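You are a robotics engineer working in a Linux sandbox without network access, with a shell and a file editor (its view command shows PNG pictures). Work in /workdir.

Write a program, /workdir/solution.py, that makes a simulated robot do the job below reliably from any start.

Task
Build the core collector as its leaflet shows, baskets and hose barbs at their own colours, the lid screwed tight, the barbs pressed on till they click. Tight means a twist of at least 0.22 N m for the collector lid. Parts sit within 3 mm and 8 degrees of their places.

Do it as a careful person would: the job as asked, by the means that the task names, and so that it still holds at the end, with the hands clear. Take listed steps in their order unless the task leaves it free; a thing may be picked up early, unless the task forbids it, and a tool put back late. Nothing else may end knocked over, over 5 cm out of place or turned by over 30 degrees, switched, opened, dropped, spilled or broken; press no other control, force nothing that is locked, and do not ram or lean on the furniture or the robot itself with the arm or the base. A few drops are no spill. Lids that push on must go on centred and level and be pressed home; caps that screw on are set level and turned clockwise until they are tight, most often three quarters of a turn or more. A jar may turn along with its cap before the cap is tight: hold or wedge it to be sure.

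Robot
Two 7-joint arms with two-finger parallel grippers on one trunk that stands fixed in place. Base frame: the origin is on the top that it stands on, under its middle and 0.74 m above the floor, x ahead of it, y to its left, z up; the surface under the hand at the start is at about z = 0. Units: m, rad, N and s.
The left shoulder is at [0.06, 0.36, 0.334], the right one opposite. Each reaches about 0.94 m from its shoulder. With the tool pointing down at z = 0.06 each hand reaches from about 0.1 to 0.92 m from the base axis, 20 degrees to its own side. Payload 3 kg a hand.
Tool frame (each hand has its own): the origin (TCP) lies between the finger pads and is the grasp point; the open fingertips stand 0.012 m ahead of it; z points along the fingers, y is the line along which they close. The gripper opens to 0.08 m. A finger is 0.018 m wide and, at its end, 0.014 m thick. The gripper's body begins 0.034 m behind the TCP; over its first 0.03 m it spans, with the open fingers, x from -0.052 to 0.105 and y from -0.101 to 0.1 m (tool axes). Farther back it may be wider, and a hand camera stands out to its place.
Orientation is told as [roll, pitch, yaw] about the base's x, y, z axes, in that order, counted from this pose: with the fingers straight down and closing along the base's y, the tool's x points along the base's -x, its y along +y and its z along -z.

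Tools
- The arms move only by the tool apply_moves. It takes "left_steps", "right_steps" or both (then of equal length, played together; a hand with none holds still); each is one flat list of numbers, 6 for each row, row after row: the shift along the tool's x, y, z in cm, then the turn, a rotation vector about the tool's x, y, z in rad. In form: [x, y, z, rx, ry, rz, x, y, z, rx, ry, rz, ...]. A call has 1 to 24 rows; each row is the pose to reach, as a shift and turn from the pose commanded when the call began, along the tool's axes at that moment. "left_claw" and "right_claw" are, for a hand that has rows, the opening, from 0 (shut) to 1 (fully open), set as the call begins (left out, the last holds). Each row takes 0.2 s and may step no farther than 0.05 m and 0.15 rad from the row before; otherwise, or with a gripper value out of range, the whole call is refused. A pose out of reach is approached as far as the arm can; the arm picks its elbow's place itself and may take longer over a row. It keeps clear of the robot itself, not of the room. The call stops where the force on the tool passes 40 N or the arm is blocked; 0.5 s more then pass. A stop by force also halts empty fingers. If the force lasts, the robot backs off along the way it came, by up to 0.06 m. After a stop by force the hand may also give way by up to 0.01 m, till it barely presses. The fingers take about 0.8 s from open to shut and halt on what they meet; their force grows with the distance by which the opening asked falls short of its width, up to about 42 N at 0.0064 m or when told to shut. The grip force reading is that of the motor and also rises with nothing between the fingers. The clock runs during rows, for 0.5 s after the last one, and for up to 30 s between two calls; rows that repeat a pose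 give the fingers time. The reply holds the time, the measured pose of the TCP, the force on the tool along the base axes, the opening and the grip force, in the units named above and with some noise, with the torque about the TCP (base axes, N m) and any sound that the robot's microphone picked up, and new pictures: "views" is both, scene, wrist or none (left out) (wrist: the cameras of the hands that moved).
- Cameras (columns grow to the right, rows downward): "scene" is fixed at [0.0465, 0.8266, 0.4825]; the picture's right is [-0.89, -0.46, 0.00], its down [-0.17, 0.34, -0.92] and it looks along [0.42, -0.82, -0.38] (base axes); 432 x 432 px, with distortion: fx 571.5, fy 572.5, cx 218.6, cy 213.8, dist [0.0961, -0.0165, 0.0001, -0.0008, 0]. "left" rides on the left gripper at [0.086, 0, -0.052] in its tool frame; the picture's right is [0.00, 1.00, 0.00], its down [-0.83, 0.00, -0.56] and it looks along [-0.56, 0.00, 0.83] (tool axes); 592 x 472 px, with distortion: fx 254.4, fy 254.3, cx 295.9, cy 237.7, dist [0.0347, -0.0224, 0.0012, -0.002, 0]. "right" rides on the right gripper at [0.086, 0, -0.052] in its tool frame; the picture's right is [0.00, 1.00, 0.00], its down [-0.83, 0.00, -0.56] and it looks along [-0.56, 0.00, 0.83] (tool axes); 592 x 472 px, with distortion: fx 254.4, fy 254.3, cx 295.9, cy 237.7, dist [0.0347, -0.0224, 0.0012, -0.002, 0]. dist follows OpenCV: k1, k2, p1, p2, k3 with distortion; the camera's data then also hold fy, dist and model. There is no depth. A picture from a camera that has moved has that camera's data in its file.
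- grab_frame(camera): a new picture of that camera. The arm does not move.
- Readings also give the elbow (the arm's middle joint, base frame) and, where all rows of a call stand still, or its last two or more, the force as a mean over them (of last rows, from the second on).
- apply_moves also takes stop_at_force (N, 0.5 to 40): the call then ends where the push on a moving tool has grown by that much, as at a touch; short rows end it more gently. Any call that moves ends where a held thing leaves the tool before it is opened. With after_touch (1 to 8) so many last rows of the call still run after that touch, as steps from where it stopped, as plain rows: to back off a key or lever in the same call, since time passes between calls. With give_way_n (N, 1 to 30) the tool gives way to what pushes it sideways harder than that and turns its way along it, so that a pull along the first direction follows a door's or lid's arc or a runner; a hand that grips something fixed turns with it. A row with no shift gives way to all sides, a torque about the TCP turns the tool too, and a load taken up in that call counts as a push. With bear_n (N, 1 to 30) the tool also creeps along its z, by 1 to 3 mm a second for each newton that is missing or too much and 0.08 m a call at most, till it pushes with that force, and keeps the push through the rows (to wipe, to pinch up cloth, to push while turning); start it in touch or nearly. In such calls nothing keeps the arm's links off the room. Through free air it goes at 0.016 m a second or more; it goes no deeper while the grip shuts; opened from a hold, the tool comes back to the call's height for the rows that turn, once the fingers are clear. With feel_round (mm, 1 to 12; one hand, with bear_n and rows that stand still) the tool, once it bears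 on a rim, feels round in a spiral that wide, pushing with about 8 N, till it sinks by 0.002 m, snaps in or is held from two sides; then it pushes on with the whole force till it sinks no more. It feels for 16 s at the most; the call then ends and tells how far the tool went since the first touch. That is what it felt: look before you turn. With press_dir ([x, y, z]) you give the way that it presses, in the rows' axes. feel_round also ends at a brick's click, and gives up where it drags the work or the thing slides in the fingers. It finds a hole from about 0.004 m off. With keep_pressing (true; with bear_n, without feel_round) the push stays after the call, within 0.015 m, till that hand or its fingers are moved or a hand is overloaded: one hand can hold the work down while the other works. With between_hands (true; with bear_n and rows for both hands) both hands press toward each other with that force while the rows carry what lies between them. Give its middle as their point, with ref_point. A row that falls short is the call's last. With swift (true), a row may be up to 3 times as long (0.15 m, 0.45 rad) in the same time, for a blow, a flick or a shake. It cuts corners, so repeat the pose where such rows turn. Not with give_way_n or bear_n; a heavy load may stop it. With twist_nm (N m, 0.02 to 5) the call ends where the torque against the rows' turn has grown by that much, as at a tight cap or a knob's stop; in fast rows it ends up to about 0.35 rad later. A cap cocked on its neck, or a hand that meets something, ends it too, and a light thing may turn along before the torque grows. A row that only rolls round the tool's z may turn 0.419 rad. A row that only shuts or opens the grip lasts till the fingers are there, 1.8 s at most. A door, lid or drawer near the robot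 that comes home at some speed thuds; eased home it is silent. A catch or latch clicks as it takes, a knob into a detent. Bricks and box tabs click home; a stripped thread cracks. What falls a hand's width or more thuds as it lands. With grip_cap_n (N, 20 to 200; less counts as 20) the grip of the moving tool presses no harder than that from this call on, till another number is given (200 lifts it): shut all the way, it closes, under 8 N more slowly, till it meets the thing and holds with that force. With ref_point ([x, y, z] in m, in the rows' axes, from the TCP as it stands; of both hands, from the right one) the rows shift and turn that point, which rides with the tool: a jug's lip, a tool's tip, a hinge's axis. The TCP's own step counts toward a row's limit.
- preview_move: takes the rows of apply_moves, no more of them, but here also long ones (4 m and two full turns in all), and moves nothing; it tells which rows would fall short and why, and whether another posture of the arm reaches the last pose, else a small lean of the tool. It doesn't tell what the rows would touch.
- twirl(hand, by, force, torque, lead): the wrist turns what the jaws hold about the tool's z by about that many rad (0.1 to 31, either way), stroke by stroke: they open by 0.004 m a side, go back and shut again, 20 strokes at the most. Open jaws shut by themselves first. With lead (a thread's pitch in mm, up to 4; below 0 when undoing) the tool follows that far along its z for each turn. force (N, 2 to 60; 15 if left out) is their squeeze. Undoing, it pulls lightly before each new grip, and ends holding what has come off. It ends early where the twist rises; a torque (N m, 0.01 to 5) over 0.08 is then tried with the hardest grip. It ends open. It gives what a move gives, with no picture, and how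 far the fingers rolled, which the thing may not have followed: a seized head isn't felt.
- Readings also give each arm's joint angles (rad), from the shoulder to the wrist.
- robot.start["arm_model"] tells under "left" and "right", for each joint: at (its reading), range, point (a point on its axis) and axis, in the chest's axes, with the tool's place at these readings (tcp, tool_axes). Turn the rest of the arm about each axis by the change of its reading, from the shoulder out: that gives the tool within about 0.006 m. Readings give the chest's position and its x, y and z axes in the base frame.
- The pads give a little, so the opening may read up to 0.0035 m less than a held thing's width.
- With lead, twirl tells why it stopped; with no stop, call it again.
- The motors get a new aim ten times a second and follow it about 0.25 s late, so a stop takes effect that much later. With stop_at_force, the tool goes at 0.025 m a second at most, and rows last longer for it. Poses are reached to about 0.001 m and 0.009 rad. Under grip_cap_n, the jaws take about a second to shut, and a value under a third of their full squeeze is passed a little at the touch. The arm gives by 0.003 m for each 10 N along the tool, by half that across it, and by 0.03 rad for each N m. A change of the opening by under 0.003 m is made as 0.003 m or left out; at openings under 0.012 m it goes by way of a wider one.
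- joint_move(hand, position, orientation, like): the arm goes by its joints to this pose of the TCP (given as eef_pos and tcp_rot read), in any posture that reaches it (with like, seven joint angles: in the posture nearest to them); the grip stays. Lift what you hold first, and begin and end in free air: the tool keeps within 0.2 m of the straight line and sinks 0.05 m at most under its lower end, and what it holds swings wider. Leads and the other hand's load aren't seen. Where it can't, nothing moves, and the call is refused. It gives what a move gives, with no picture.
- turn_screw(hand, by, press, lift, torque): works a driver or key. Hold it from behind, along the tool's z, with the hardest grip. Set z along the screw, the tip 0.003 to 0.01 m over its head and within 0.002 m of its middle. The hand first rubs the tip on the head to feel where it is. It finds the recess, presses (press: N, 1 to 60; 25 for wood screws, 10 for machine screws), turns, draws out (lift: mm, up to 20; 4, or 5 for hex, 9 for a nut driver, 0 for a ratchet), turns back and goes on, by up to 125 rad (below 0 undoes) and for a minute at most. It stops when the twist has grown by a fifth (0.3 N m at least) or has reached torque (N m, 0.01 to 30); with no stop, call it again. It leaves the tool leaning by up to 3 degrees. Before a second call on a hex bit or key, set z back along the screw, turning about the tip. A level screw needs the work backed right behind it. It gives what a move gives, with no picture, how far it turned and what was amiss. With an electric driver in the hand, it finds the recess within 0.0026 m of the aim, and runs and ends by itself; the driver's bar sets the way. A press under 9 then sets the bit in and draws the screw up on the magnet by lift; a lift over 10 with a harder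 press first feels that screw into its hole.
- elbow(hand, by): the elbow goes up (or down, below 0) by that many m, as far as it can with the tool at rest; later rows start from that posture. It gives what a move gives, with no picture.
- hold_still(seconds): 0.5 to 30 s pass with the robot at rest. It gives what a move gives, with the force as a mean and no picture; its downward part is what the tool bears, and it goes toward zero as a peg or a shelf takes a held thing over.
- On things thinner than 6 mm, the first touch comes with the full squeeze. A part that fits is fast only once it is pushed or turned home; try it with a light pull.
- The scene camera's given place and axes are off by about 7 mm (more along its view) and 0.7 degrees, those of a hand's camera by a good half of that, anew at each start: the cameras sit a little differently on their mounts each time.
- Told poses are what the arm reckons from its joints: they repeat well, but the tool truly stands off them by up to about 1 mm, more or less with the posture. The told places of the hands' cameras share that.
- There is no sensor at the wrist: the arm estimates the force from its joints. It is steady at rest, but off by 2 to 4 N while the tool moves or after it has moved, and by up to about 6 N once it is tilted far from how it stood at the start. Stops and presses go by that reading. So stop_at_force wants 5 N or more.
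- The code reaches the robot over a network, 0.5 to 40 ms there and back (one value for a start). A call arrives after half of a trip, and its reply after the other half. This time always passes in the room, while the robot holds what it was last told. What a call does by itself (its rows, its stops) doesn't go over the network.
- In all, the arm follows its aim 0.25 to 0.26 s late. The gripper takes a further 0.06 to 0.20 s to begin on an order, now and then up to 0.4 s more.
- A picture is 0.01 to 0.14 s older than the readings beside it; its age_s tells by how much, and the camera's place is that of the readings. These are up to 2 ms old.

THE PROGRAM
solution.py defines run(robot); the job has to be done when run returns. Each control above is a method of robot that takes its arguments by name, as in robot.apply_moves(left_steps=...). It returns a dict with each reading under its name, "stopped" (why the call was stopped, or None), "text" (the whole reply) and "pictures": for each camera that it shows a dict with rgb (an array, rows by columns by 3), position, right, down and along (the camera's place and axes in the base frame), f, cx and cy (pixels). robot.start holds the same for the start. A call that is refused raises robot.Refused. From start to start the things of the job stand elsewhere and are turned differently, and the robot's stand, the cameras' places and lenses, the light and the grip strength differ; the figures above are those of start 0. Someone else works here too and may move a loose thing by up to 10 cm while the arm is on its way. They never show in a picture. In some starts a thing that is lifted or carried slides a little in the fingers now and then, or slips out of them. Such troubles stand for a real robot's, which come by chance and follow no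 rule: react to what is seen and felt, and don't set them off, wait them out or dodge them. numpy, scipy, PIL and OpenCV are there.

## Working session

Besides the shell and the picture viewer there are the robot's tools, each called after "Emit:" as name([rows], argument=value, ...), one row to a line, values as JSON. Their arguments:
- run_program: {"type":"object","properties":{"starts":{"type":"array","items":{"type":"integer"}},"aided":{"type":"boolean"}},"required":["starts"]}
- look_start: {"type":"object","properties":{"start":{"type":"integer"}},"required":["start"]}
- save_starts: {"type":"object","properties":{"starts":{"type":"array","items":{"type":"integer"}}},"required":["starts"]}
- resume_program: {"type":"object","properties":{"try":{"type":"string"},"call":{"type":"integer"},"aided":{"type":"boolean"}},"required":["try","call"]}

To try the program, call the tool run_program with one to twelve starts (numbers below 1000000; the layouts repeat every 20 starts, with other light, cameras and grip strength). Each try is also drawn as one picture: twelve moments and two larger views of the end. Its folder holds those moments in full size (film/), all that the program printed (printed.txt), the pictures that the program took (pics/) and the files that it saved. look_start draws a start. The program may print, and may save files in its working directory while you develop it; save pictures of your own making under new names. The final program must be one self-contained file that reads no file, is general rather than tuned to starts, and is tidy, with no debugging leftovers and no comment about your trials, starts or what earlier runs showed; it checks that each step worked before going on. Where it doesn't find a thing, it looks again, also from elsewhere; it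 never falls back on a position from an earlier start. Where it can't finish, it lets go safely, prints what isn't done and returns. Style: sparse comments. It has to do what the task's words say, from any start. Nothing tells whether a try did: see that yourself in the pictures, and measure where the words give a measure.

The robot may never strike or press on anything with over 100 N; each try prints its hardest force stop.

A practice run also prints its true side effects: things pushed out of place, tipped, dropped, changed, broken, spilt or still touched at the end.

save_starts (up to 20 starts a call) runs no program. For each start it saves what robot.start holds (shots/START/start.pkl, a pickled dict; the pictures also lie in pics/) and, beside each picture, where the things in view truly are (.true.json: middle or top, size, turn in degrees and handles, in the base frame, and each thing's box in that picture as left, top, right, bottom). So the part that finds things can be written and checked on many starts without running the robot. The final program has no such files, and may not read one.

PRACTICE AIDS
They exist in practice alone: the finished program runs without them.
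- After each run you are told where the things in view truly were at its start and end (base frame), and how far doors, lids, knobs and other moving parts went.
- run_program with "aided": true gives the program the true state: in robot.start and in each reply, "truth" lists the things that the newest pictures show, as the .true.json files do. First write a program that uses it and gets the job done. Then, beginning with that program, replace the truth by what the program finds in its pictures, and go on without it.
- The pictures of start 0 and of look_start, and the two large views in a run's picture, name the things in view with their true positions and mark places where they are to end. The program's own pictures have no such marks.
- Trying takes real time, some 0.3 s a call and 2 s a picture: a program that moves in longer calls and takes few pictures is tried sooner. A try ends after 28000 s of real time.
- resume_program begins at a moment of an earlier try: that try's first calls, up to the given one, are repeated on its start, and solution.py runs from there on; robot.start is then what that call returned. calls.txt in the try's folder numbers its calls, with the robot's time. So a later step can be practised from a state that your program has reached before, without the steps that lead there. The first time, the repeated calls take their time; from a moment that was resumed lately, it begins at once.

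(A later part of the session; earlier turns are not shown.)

```bash
cd /workdir; cat dev/s5.py
```

```text
STATIONS = ((0.40, 0.20, 0.0), (0.36, 0.34, 0.4), (0.42, 0.18, -0.8))
# Shifts to try where a part does not go in at once, and turns to find the flat of the pin for the carousel.
SHIFTS = [(np.zeros(3), 0.0)] + [(r * heading(a + k * math.pi / 6), 0.0)
                                 for k, r in enumerate((0.0012, 0.0022)) for a in angles(6)]
TWISTS = [(np.zeros(3), side * twist) for twist in np.arange(0.1, math.pi, 0.1) for side in (1, -1)]


class Job:
    def __init__(self, robot):
        self.arms = [Arm(robot, side) for side in ("left", "right")]
        self.arm = self.arms[1]
        self.world = World()
        self.planner = Planner(self.world, self.arms)
        self.hints, self.last_grasp, self.lodged = [], None, False

    def use(self, arm):
        for other in self.arms:
            if other is not arm or arm.twisted:
                other.park()
        arm.unpark()
        self.arm = arm

    def overview(self, x, y, yaw):
        middle = self.world.ground.middle[1] / 2 if self.world.ground else 0.0
        for arm in self.arms:
            arm.rise(0.2, 0.035)
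        for arm in sorted(self.arms, key=lambda a: a.sign * a.p[1]):
            arm.unpark()
            arm.move([x, middle + arm.sign * y, 0.31], tool_axes(arm.sign * yaw, 0.36), step=0.045)
        return [arm.look() for arm in self.arms]

    def calibrate(self, arm):
        """Finds how the camera sits on the hand, from four views of the empty cup."""
        cup, views = self.world["cup"], []
        self.use(arm)
        for swing, past, z, pitch in [(0.0, 0.0, 0.15, 0.5)] + [(a, 0.02, 0.14, 0.0) for a in (-1.2, 0.3, 1.8)]:
            yaw = arm.bearing(cup.p) - arm.sign * swing
            arm.move(at_height(cup.p + past * heading(yaw), z), tool_axes(yaw, pitch))
            views.append(arm.look())
        best = Fit(cup, 0.0, 0.0)
        for shift in sorted(itertools.product((0, -0.007, 0.007), repeat=3), key=np.linalg.norm):
            for view in views:
                view.seat(np.r_[shift, 0, 0, 0])
            found = best
            for _ in range(2):
                found = fit(found.body, views, (0.006, 0.006, 0, 0, 0, 0), reaches=(14, 10, 7, 5, 3, 2, 2),
                            mount_spread=(0.005,) * 3 + (0.008,) * 3)
            note("calib", arm.side, found.body, views[0].mount * 1e3, found.support)  #dev
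            if found.support > best.support:
                best, mount = found, views[0].mount
            if best.support > 0.96:
                break
        if best.support < 0.85:
            raise Trouble("the views of the cup do not agree")
        arm.mount, self.world.bodies["cup"] = mount, best.body

    def prepare(self, station):
        views = self.overview(*station)
        for arm, view in zip(self.arms, views):
            arm.gain = white_balance(view)
            view.balance(arm.gain)
        self.world.find_cup(views)
        for arm, view in zip(self.arms, views):
            self.calibrate(arm)
            view.seat(arm.mount)
        for name in SEARCH_ORDER:
            if name in (SEARCH_ORDER[0], SEARCH_ORDER[4]):
                self.world.ground = Ground(views, self.world.bodies.values())
            self.world.search(name, views)

    def survey(self, wanted):
        """Looks the whole place over again, from further stations while the wanted part is missing."""
        world = self.world
        loose = [name for name in SEARCH_ORDER if name not in world.built]
        before = {name: world.bodies.pop(name) for name in loose if name in world.bodies}
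        for station in STATIONS:
            views = self.overview(*station)
            anchored = world.follow("lid" if "lid" in world.built else "cup", views)
            for name, body in before.items():
                if name not in world.bodies and name != wanted:
                    world.confirm(body, views)
            for name in loose:
                if name not in world.bodies:
                    world.search(name, views, [b for b in [*before.values(), *self.hints] if b.name == name])
            if anchored and wanted in world.bodies:
                return

    def travel(self, p, R, opening=None):
        """Goes up, over everything and down to the pose."""
        arm = self.arm
        hand = hand_points(round(opening or arm.width, 3))
        if arm.held:
            hand = np.vstack([hand, arm.held.world(arm.held.skin())])
        name = arm.held.name if arm.held else None
        near = apart(arm.p, p) < 0.03 and np.linalg.norm(turn_of(arm.R.T @ R)) < 0.3
        via = p if near else arm.outside(p)
        if not near:
            arm.rise(0.13)
            # A leaning hand that swings round may meet an arm's base; then it turns with the fingers down.
            if any(arm.posture(*pose)[1] == math.inf for pose in arm.path(at_height(via, 0.15), R, 0.03, 0.3)[:-1]):
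                note("detour")  #dev
                arm.rise(0.2)
                arm.move(arm.p, tool_axes(arm.yaw_at(arm.p, arm.R)))
                arm.move(at_height(via, 0.2), tool_axes(arm.yaw_at(p, R)))
        for z in np.arange(max(p[2], 0.13), 0.26, 0.02):
            way = arm.path(at_height(via, z), R, 0.03, 0.3)
            if all(self.planner.room(at_height(q, z) + hand @ S.T, name) > 0.015 for q, S in way[:-1]):
                break
        if not near:
            arm.rise(z)
            arm.move(at_height(via, z), R, opening=opening)
        if near or apart(via, p) > 0.003:
            arm.move(at_height(p, max(p[2], arm.p[2])), R, step=0.02, opening=opening)
        if arm.p[2] > p[2] + 0.003:
            arm.move(p, R, step=0.02)

    def approach(self, name, grasps, goals, may_clear=True):
        """Hovers over the part until a close look bears out the plan."""
        world = self.world
        for _ in range(4):
            body = world[name]
            plan = self.planner.plan(body, grasps(body), goals(body))
            if not plan.goal:
                if not may_clear:
                    raise Trouble(f"there is no room to grasp the {name}")
                blocker = self.planner.blocker(body, grasps(body), goals(body))
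                self.set_down(self.take(blocker.name, top_grasps, self.planner.resting_goals, False).goal)
                continue
            note("plan", body, plan.arm.side, round(plan.cost, 1), plan.grasp.p * 1e3, plan.grasp.opening, "goal", plan.goal.p * 1e3)  #dev
            self.use(plan.arm)
            self.last_grasp, p = (plan.arm, body.R @ plan.grasp.R), body.world(plan.grasp.p)
            tops = [b.world(b.skin())[:, 2].max() for b in world.bodies.values() if apart(b.p, p) < b.radius + 0.05]
            hover, views = at_height(p, max(p[2] + 0.04, max(tops) + 0.03, 0.085)), []
            tag("near " + name)  #dev
            self.travel(hover + 0.065 * UP, body.R @ plan.grasp.R, plan.grasp.opening)
            views.append(self.arm.look())
            self.arm.move(hover, body.R @ plan.grasp.R, step=0.02)
            views.append(self.arm.look())
            if not (world.confirm(body, views[1:]) and world.confirm(body, views) or world.search(name, views[1:])):
                raise Trouble("it is not where it was")
            seen = world[name]
            if apart(seen.middle, body.middle) < 0.006 and np.linalg.norm(turn_of(seen.R @ body.R.T)) < 0.2:
                return plan
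        raise Trouble("it is seen somewhere else each time")

    def reach_down(self, body, grasp):
        arm, p, R = self.arm, body.world(grasp.p), body.R @ grasp.R
        arm.move(at_height(p, arm.p[2]), R)
        if arm.sink(p + 0.01 * UP, R, step=0.004, force=8) > 0.004 or arm.sink(p, R, step=0.002) > 0.003:
            raise Trouble("something is in the fingers' way")

    def close_on(self, body, grasp):
        """Gives the body as the closing fingers have centred it."""
        arm = self.arm
        self.reach_down(body, grasp)
        arm.grip(0.0)
        if abs(arm.width - KINDS[body.kind].width - grasp.extra) > 0.0035:
            raise Trouble("the fingers did not close on it")
        return body.at(body.p + (arm.p - body.world(grasp.p)) @ arm.R[:, 1] * arm.R[:, 1])

    def take(self, name, grasps, goals, may_clear=True):
        plan = self.approach(name, grasps, goals, may_clear)
        arm, body = self.arm, self.close_on(self.world[name], plan.grasp)
        p = arm.p
        arm.hold(body)
        self.hints = [self.world.bodies.pop(name)]
        if not arm.attempt(p + 0.03 * UP, step=0.005, stop_at_force=12):
            arm.move(p, step=0.003)
            self.let_go()
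            self.lodged = True
            raise Trouble("it is held fast")
        return plan

    def check_hold(self, view):
        """Refits the part in the hand where it has slid, or where its markings tell more than the grasp did."""
        arm, body = self.arm, self.arm.carried()
        marked, others = body.kind in ("carousel", "ring"), self.world.others(body.name)
        close, slid = (fit(body, [view], spread, others, arm.R, arm.p, reaches) for spread, reaches in (
            ((0.001, 0.0005, 0.001, 0.015, 0.02, 0.03 * marked), (6, 4, 3, 2, 2)),
            ((0.002, 0.0005, 0.008, 0.02, 0.06, 0.1 * marked), (24, 16, 10, 6, 4, 2, 2))))
        found = slid if slid.support > close.support + 0.05 else close
        marks = [[*tube.at, z] for tube in body.tubes if tube.edges for z in (tube.foot, tube.top)]
        shift = np.linalg.norm(view.project(found.body.world(marks)) - view.project(body.world(marks)), axis=1).max()
        note("hold", body, "fit", found.body, [round(f.support, 2) for f in (close, slid)], round(shift, 1), (found.body.p - body.p) @ arm.R * 1e3)  #dev
        if found.support < 0.4:
            raise Trouble("it does not lie in the fingers as it should")
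        if shift > 4.5 or marked:
            arm.hold(found.body)

    def let_go(self):
        arm, body = self.arm, self.arm.carried()
        arm.held, self.hints = None, [body]
        self.world.bodies[body.name] = body
        arm.grip(KINDS[body.kind].release + max(0.0, arm.width - KINDS[body.kind].width))
        arm.move(arm.p + 0.025 * UP, step=0.006)

    def set_down(self, goal):
        arm = self.arm
        p, R = arm.pose_for(goal)
        self.travel(p + 0.04 * UP, R)
        arm.sink(p + 0.008 * UP, R, step=0.004, force=8)
        arm.sink(p - 0.0005 * UP, R, step=0.001, force=6)
        self.let_go()
        self.world.bodies[goal.name] = self.world.at_rest(self.world[goal.name])

    def tell_ends(self, name):
        """Looks at one end of a lying basket, to learn which is its pierced top."""
        grasp = self.approach(name, lambda body: [g for g in side_grasps(body) if abs(g.R[2, 2]) < 0.3],
                              lambda body: [(body, 0.0)]).grasp
        body = self.world[name]
        self.arm.sink(body.world(grasp.p) + 0.015 * UP, step=0.004, force=8)
        tag("end " + name)  #dev
        view = self.arm.look()
        if not self.world.confirm(body, [view]):
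            raise Trouble("it is not where it was")
        body = self.world[name]
        if pierced(view, body) != (body.local(view.p)[2] > 0):
            self.world.bodies[name] = body.at(body.world(body.height * UP), lying(body.pointing + math.pi))

    def stand_up(self, name):
        world, planner, basket = self.world, self.planner, name.endswith("basket")
        if basket:
            self.tell_ends(name)
        if planner.plan(world[name], steep_grasps(world[name]), planner.standing_goals(world[name])).cost > 4:
            self.set_down(self.take(name, top_grasps, planner.lying_goals).goal)
        self.set_down(self.take(name, steep_grasps, planner.standing_goals).goal)
        if basket:
            tag("stood " + name)  #dev
            views = self.two_looks(at_height(world[name].p, 0.095))
            if not world.confirm(world[name], views):
                raise Trouble("it did not stay standing")
            if not any(pierced(view, world[name]) for view in views):
                self.set_down(self.take(name, top_grasps, lambda body: planner.resting_goals(body, 0.7)).goal)
                raise Trouble("it stood on its top")

    def line_up(self, plan):
        """Looks at the collector and at the part in hand; gives the goal as it then stands."""
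        arm, world, goal = self.arm, self.world, plan.goal
        anchor = {"basket": "carousel", "barb": "lid"}.get(goal.kind, "cup")
        entry = KINDS[goal.kind].entry
        hover = max(entry, 0.066) + 0.02
        for _ in range(3):
            seat = world.seat(goal.name)
            p, R = arm.pose_for(goal.at(at_height(goal.p, hover)))
            tag("off " + goal.name)  #dev
            for higher in (0.0, 0.06):
                self.travel(p + higher * UP - 0.045 * goal.wide * unit(at_height(R[:, 0], 0.0)), R)
                views = [arm.look()]
                self.check_hold(views[0])
                if world.follow(anchor, views):
                    break
            else:
                raise Trouble(f"the {anchor} is not where it was")
            if apart(world.seat(goal.name).p, seat.p) < 0.006:
                break
            goal = self.planner.best_goal(arm, plan.grasp, self.planner.seats(goal), arm.yaw_at(arm.p, arm.R)).goal
            if not goal:
                raise Trouble("its place can't be reached with this grasp")
        goal = goal.at(at_height(world.seat(goal.name).p, goal.p[2]))
        arm.move(*arm.pose_for(goal.at(at_height(goal.p, hover))), step=0.015)
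        arm.sink(*arm.pose_for(goal.at(at_height(goal.p, entry + 0.01))), step=0.004, force=8)
        tag("over " + goal.name)  #dev
        views.append(arm.look())
        self.check_hold(views[1])
        if not goal.wide:
            world.follow(anchor, views)
        return goal.at(at_height(world.seat(goal.name).p, goal.p[2]))

    def insert(self, goal, home):
        """Lowers the part until its foot is below the height home, feeling round where it lands on an edge."""
        arm, entry = self.arm, KINDS[goal.kind].entry
        depth = goal.p[2] - (0.007 if goal.kind == "ring" else 0.001)
        for shift, twist in SHIFTS + TWISTS * (goal.kind == "carousel"):
            aim = goal.at(goal.p + shift, spin(twist) @ goal.R)
            if twist and arm.posture(*arm.pose_for(aim))[1] == math.inf:
                continue
            for gap in (0.006, 0.004, 0.002):
                arm.attempt(*arm.pose_for(aim.at(at_height(aim.p, entry + gap))), step=0.002, stop_at_force=8)
            note("entry", arm.carried(), "aim", aim.p * 1e3); peek(arm)  #dev
            arm.sink(*arm.pose_for(aim.at(at_height(aim.p, depth))),
                     step=0.0006 if goal.kind == "ring" else 0.0015, force=12 if goal.kind == "barb" else 7)
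            entry = arm.carried().p[2]
            note("sunk", arm.carried(), arm.force); peek(arm)  #dev
            if entry < home:
                if goal.kind == "carousel":
                    self.world.flat = twist + KEY_PLAY * np.sign(twist)
                return
            arm.move(arm.p + 0.005 * UP, step=0.002)
        raise Trouble("it does not go in")

    def centre_carousel(self):
        """Draws the carousel to the middle of its play on the pin, by the basket that is still held in its hole."""
        arm, basket = self.arm, self.arm.carried()
        spot = self.world["carousel"].p + spin(self.world.flat) @ hole_at(basket.colour)
        note("centre", (spot - basket.p)[:2] * 1e3)  #dev
        if apart(spot, basket.p) > 0.001:
            lift = max(0.0, KINDS["basket"].seat + 0.001 - basket.p[2])
            arm.attempt(arm.p + at_height(spot - basket.p, lift), step=0.001, stop_at_force=8)

    def screw(self, loosely):
        """Runs the lid down by that angle with the jaws just spanning its knob, then grips it and turns on
        until it has twice stopped the wrist."""
        arm, lid = self.arm, self.world["lid"]
        axis, low, turned, stops = arm.p, arm.easy_yaw(arm.p) - 1.6, 0.0, 0
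        while stops < 2:
            if turned > LID_TURN + 4:
                raise Trouble("the lid does not get tight")
            yaw, firm = arm.yaw_at(arm.p, arm.R), turned > loosely - 0.1
            if yaw < low + 0.8:
                yaw += FACET * math.floor((low + 3.3 - yaw) / FACET)
            p = at_height(axis, max(axis[2] - LID_LEAD * turned, LID_TIGHT + KINDS["lid"].hold))
            arm.grip(KINDS["lid"].release)
            for _ in range(2):
                arm.move(p, tool_axes(yaw), swing=0.25)
            arm.grip(0.0 if firm else KNOB_SPAN, grip_cap_n=28)
            if abs(arm.width - KINDS["lid"].width) > 0.0035:
                raise Trouble("the fingers did not close on the knob")
            stroke = 0.7 if firm else min(yaw - low, loosely - turned)
            free = arm.attempt(arm.p - LID_LEAD * stroke * UP, spin(-stroke) @ arm.R,
                               swing=0.03 if firm else 0.13, twist_nm=LID_TWIST)
            stroke = yaw - arm.yaw_at(arm.p, arm.R)
            turned += stroke
            stops = 0 if free or not firm else 1 if stroke > 0.2 else stops + 1
            if not free and stroke < 0.2:
                loosely = 0.0
            self.world.bodies["lid"] = lid.at(at_height(lid.p, LID_TIGHT), spin(-turned) @ righted(lid.R))
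            note("stroke", round(math.degrees(turned)), free, stops, arm.force, arm.width); peek(arm, "lid", "cup")  #dev
        arm.grip(KINDS["lid"].release, grip_cap_n=200)
        arm.move(arm.p + 0.035 * UP, step=0.006)

    def tighten(self):
        """Takes hold of the lid where it sits and turns it as far as it goes."""
        world, lid = self.world, self.world["lid"]
        plan = self.planner.plan(lid, top_grasps(lid), [(lid.at(lid.p, spin(-0.3) @ lid.R), 0.0)])
        if not plan.goal:
            raise Trouble("there is no room to grasp the lid")
        self.use(plan.arm)
        self.travel(lid.world(plan.grasp.p) + 0.045 * UP, lid.R @ plan.grasp.R, plan.grasp.opening)
        tag("near lid")  #dev
        if not world.follow("lid", [self.arm.look()]) or np.trace(world["lid"].R.T @ lid.R) < 2.9:
            raise Trouble("the lid is not where it was")
        self.reach_down(world["lid"], plan.grasp)
        self.screw(0.0)

    def press(self, name):
        """Pushes on the barb's tip with the shut fingers, a little harder each time, until it clicks."""
        arm, barb = self.arm, self.world.seat(name)
        p = barb.world(barb.height * UP) - FINGERTIP * arm.R[:, 2]
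        self.travel(p + 0.012 * UP, arm.R)
        arm.grip(0.0)
        arm.sink(p - 0.002 * UP, step=0.001, force=6)
        note("touch", (arm.p - p) * 1e3, arm.force)  #dev
        for _ in range(14):
            if arm.clicked or arm.force[2] > 31 or arm.p[2] < p[2] - 0.004:
                break
            arm.attempt(arm.p - 0.001 * UP)
            note("pressed", (arm.p - p) * 1e3, arm.force, arm.clicked)  #dev
        arm.move(arm.p + 0.025 * UP, step=0.004)
        arm.grip(KINDS["barb"].take[0])

    def two_looks(self, p):
        """Close views of a spot from two sides."""
        arm, views = self.arm, []
        yaw = arm.yaw_at(p, arm.R)
        for yaw in (yaw, yaw + math.copysign(1.2, arm.easy_yaw(p) - yaw)):
            spots = [(at_height(p + past * heading(yaw), p[2]), tool_axes(yaw, pitch))
                     for past, pitch in ((0.0, 0.0), (0.0, -0.2), (0.02, 0.0), (0.0, 0.2), (-0.03, 0.2))]
            self.travel(*min(spots, key=lambda spot: max(1.0, arm.posture(*spot)[1])))
            views.append(arm.look())
        return views

    def inspect(self, name):
        """Checks that the part sits where it belongs, and that the baskets beside it still do."""
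        world = self.world
        tag("done " + name)  #dev
        views = self.two_looks(at_height(world.seat(name).p, max(0.125, world[name].p[2] + world[name].height + 0.03)))
        world.follow({"basket": "carousel", "barb": "lid"}.get(world[name].kind, "cup"), views)
        for other in [built for built in world.built if world[built].kind == world[name].kind == "basket"]:
            if world.sits(other, views) is False:
                world.built.remove(other)
        if not world.sits(name, views):
            raise Trouble("it does not sit right")
        world.built.append(name)

    def finish(self, name):
        if name.endswith("barb") and not self.arm.clicked:
            self.press(name)
            if not self.arm.clicked:
                raise Trouble("it does not click")
        self.inspect(name)

    def install(self, name):
        if self.world[name].fallen:
            self.stand_up(name)
        goal = self.line_up(self.take(name, top_grasps, self.planner.seats))
        self.arm.clicked, self.lodged = False, True
        self.insert(goal, {"ring": 0.06, "lid": 0.0535, "barb": 0.089}.get(goal.kind, goal.p[2] + 0.003))
        if goal.kind == "basket":
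            self.centre_carousel()
        if goal.kind == "lid":
            self.world.bodies["lid"], self.arm.held = self.arm.carried(), None
            self.screw(LID_TURN - 0.4)
        else:
            self.let_go()
        self.finish(name)

    def free_hands(self):
        """Puts down what is held and brings the hand up."""
        arm = self.arm
        with contextlib.suppress(Trouble):
            if arm.held:
                self.lodged = False
                arm.rise(0.14, 0.006)
                body, held = arm.carried(), arm.held
                grasp = Grasp(-held.p @ held.R, held.R.T, arm.width, extra=arm.width - KINDS[held.kind].width)
                plan = self.planner.best_goal(arm, grasp, self.planner.resting_goals(body), arm.yaw_at(arm.p, arm.R))
                self.set_down(plan.goal or self.hints[0])
        with contextlib.suppress(Trouble):
            if arm.held:
                arm.sink(at_height(arm.p, FINGERTIP), step=0.003)
        arm.held = None
        with contextlib.suppress(Trouble):
            arm.grip(min(0.08, arm.width + 0.006), grip_cap_n=200)
            arm.rise(0.15, 0.008)

    def insist(self, label, step, tries):
        self.planner.failed = []
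        for count in range(tries):
            self.last_grasp = None
            try:
                return step(count)
            except Trouble as trouble:
                print(f"{label}: {trouble}.")
                note("TROUBLE", label, trouble)  #dev
                self.planner.failed += [self.last_grasp] if self.last_grasp else []
                self.free_hands()
        raise Trouble(f"{label} failed {tries} times")

    def missing(self):
        return [name for name in STEPS if name not in self.world.built]

    def step(self, name, count):
        """A part that got into the collector before the trouble is first tried as it is."""
        lodged, self.lodged = self.lodged and count, False
        if lodged:
            self.world.bodies.setdefault(name, self.world.seat(name))
            if name == "lid":
                self.tighten()
            return self.finish(name)
        if count or name not in self.world.bodies:
            self.survey(name)
        self.install(name)

    def build(self):
        self.insist("first look", lambda count: self.prepare(STATIONS[count % len(STATIONS)]), 4)
        for _ in range(2 * len(STEPS)):
            for name in self.missing()[:1]:
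                self.insist(name, functools.partial(self.step, name), 6)
        if self.missing():
            raise Trouble("parts keep coming out of place")
        self.insist("last check of the lid", lambda count: self.tighten(), 2)


def run(robot):
    job = Job(robot)
    try:
        job.build()
        print("The collector is built.")
    except Exception as trouble:
        print(f"Stopped: {trouble}. Not done: {', '.join(job.missing()) or 'last check of the lid'}.")
        if not isinstance(trouble, Trouble): raise  #dev
    job.free_hands()
    with contextlib.suppress(Trouble):
        job.arm.rise(0.25)
```

View /workdir/runs/032_start6105/film.png

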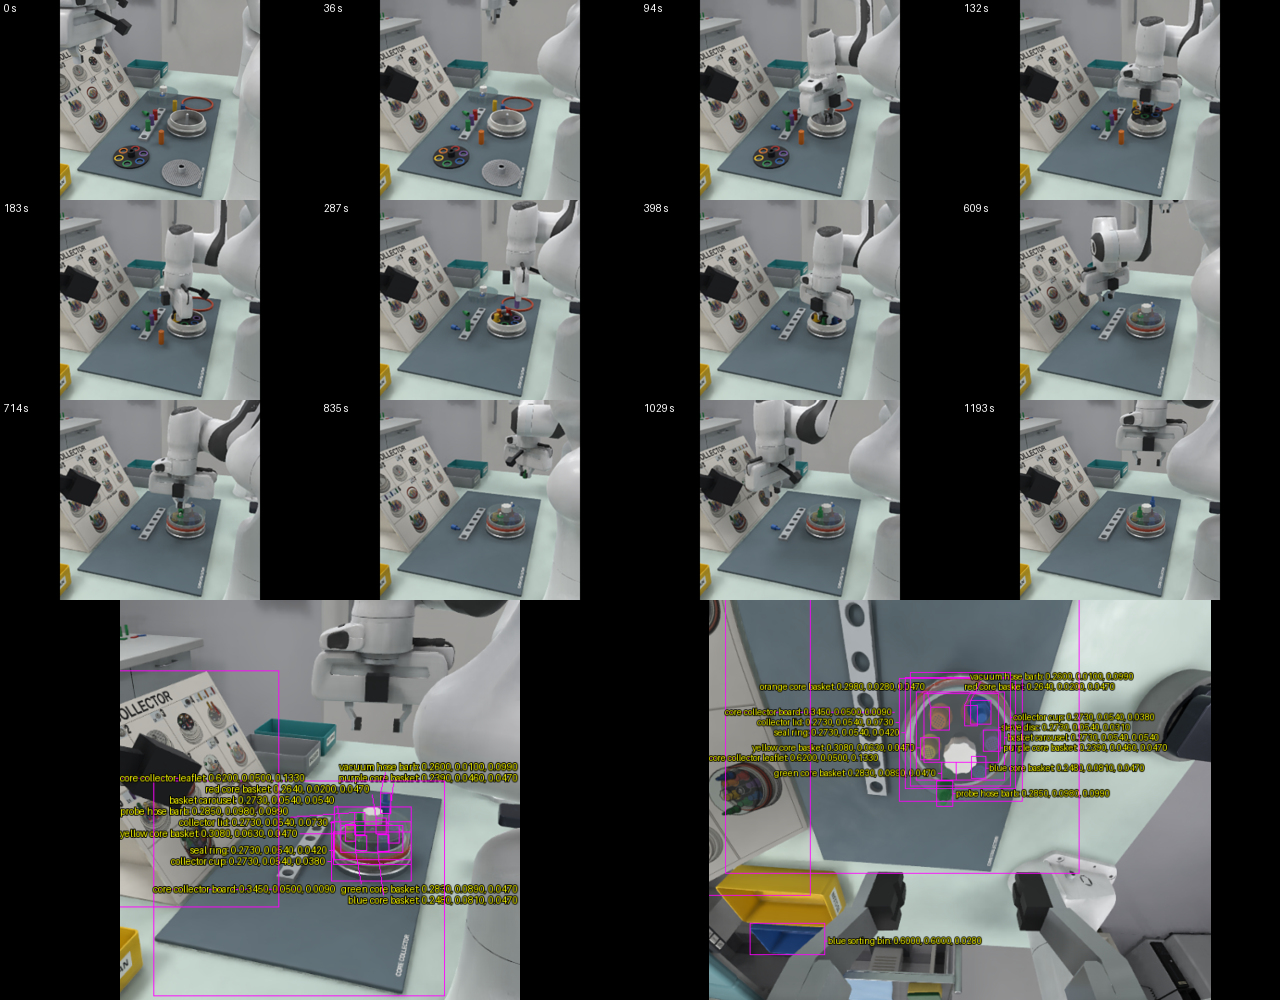

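```bash
cd /workdir; ls runs/032_start6105/pics | grep png | tail -60 | tr '\n' ' '; sed -n '1,5p' runs/032_start6105/calls.txt | cut -c1-250; grep -n -i -E "stop|click" runs/032_start6105/calls.txt | tail -80 | cut -c1-200
```

```text
298_right.png 302_right.png 304_right.png 313_right.png 316_right.png 325_right.png 329_right.png 337_left.png 339_left.png 349_left.png 352_left.png 364_left.png 368_left.png 372_left.png 375_left.png 384_left.png 387_left.png 457_left.png 459_left.png 462_left.png 464_left.png 484_right.png 486_right.png 503_right.png 506_right.png 516_right.png 519_right.png 553_left.png 554_right.png 559_right.png 561_right.png 580_left.png 583_left.png 599_left.png 601_left.png 612_left.png 615_left.png 645_left.png 646_right.png 650_right.png 652_right.png 669_right.png 671_right.png 689_right.png 691_right.png 702_right.png 705_right.png 724_right.png 726_right.png 734_right.png 736_right.png 755_left.png 757_left.png 779_right.png 781_right.png 791_right.png 794_right.png 814_right.png 816_right.png 818_right.png 1 2.1 s apply_moves
2 3.2 s apply_moves
3 4.0 s apply_moves
4 4.7 s apply_moves
5 6.7 s apply_moves
```

```bash
cd /workdir; cat > dev/mont.py <<'E'
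import sys, cv2, numpy as np, glob
run=sys.argv[1]; ids=sys.argv[2].split(','); cols=int(sys.argv[3]); sc=float(sys.argv[4])
box=[int(v) for v in sys.argv[5].split(',')] if len(sys.argv)>5 else None
ims=[]
for i in ids:
    f=glob.glob(f'/workdir/runs/{run}/pics/{i}_*.png')[0]
    im=cv2.imread(f)
    if box: im=im[box[1]:box[3],box[0]:box[2]]
    im=cv2.resize(im,None,fx=sc,fy=sc,interpolation=cv2.INTER_CUBIC)
    cv2.putText(im,f.split('/')[-1],(4,14),0,0.5,(0,255,255),1)
    ims.append(im)
while len(ims)%cols: ims.append(ims[0]*0)
cv2.imwrite('/workdir/v/a.png',np.vstack([np.hstack(ims[k:k+cols]) for k in range(0,len(ims),cols)]))
E
python3 dev/mont.py 032_start6105 457,459,462,464,484,486,503,506,516,519,559,561 4 1.0 130,130,470,420; sed -n '420,560p' runs/032_start6105/calls.txt | awk '{printf "%s:%s:%s ", $1,$2,substr($4,1,1)}'
```

```text
420:614.2:a 421:615.3:a 422:617.0:a 423:618.4:a 424:620.8:a 425:622.1:a 426:624.3:a 427:626.6:a 428:627.8:a 429:629.3:a 430:630.9:a 431:636.0:a 432:637.9:a 433:640.0:a 434:643.2:a 435:643.9:a 436:645.2:a 437:646.0:a 438:647.0:a 439:650.1:a 440:651.7:a 441:652.8:a 442:654.5:a 443:655.9:a 444:661.2:a 445:662.0:a 446:663.5:a 447:665.6:a 448:667.9:a 449:669.1:a 450:670.6:a 451:673.3:a 452:674.3:a 453:676.8:a 454:677.5:a 455:678.9:a 456:679.6:a 457:680.6:a 458:683.8:a 459:685.5:a 460:686.9:a 461:688.6:a 462:690.0:a 463:690.8:a 464:692.9:a 465:693.9:a 466:694.6:a 467:695.4:a 468:696.6:a 469:697.3:a 470:698.6:a 471:699.5:a 472:700.4:a 473:702.6:a 474:704.1:a 475:705.3:a 476:706.8:a 477:707.7:a 478:709.0:a 479:712.4:a 480:713.1:a 481:713.8:a 482:714.6:a 483:716.5:a 484:717.8:a 485:719.0:a 486:719.7:a 487:720.5:a 488:721.2:a 489:722.5:a 490:725.9:a 491:726.6:a 492:727.3:a 493:728.1:a 494:730.0:a 495:731.4:a 496:732.3:a 497:733.0:a 498:734.0:a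 499:737.5:a 500:739.6:a 501:741.1:a 502:741.9:a 503:742.6:a 504:745.7:a 505:747.8:a 506:751.7:a 507:752.4:a 508:753.8:a 509:754.5:a 510:755.5:a 511:757.7:a 512:759.2:a 513:760.3:a 514:762.1:a 515:762.8:a 516:764.7:a 517:766.2:a 518:768.6:a 519:770.9:a 520:772.5:a 521:774.0:a 522:775.9:a 523:780.8:a 524:783.5:a 525:785.4:a 526:789.6:a 527:790.3:a 528:791.1:a 529:792.4:a 530:793.1:a 531:794.1:a 532:797.3:a 533:798.8:a 534:800.1:a 535:801.9:a 536:803.2:a 537:807.8:a 538:809.1:a 539:811.2:a 540:813.6:a 541:814.7:a 542:816.2:a 543:818.3:a 544:819.1:a 545:820.8:a 546:821.5:a 547:822.9:a 548:823.6:a 549:824.6:a 550:827.8:a 551:829.5:a 552:830.8:a 553:832.6:a 554:833.9:a 555:834.6:a 556:836.6:a 557:837.5:a 558:838.2:a 559:839.1:a 560:840.2:a 
```

View /workdir/v/a.png

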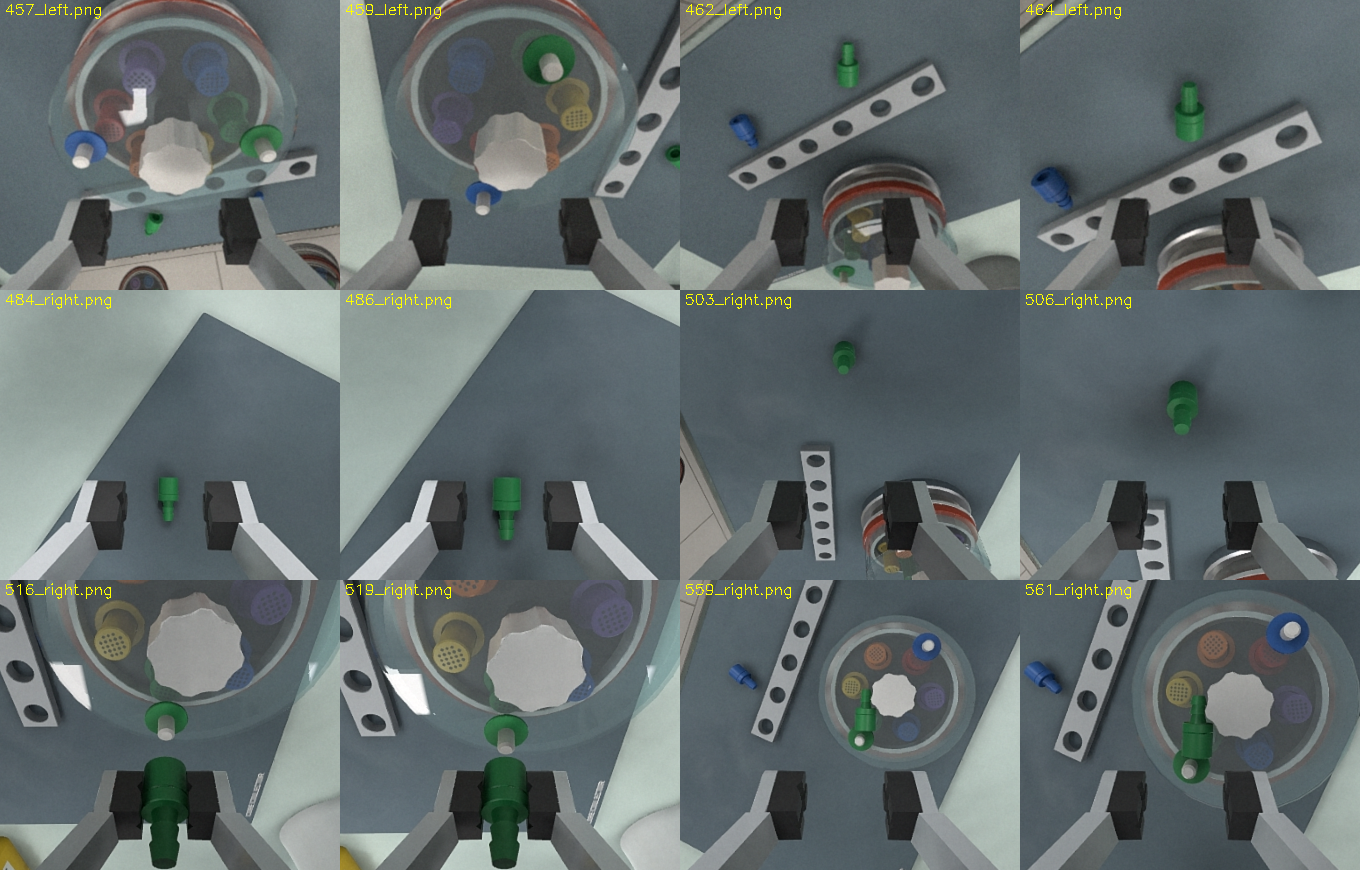

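```bash
cd /workdir; python3 dev/mont.py 032_start6105 580,583,599,601,612,615,650,652,669,671,689,691,702,705,724,726 4 1.0 130,130,470,420; cat runs/032_start6105/pics/516_right.json | head -c 900; echo; cat runs/032_start6105/pics/519_right.json | head -c 900
```

```text
{"position": [0.2846, 0.0129, 0.181], "right": [-1.0, 0.0018, 0.0004], "down": [0.0017, 0.8241, 0.5665], "along": [0.0006, 0.5665, -0.8241], "f": 254.4, "cx": 295.9, "cy": 237.7, "fy": 254.3, "dist": [0.0347, -0.0224, 0.0012, -0.002, 0], "model": "radial", "age_s": 0.026}
{"position": [0.2853, 0.0104, 0.1768], "right": [-1.0, 0.002, 0.0068], "down": [0.0055, 0.8305, 0.557], "along": [-0.0045, 0.557, -0.8304], "f": 254.4, "cx": 295.9, "cy": 237.7, "fy": 254.3, "dist": [0.0347, -0.0224, 0.0012, -0.002, 0], "model": "radial", "age_s": 0.044}
```

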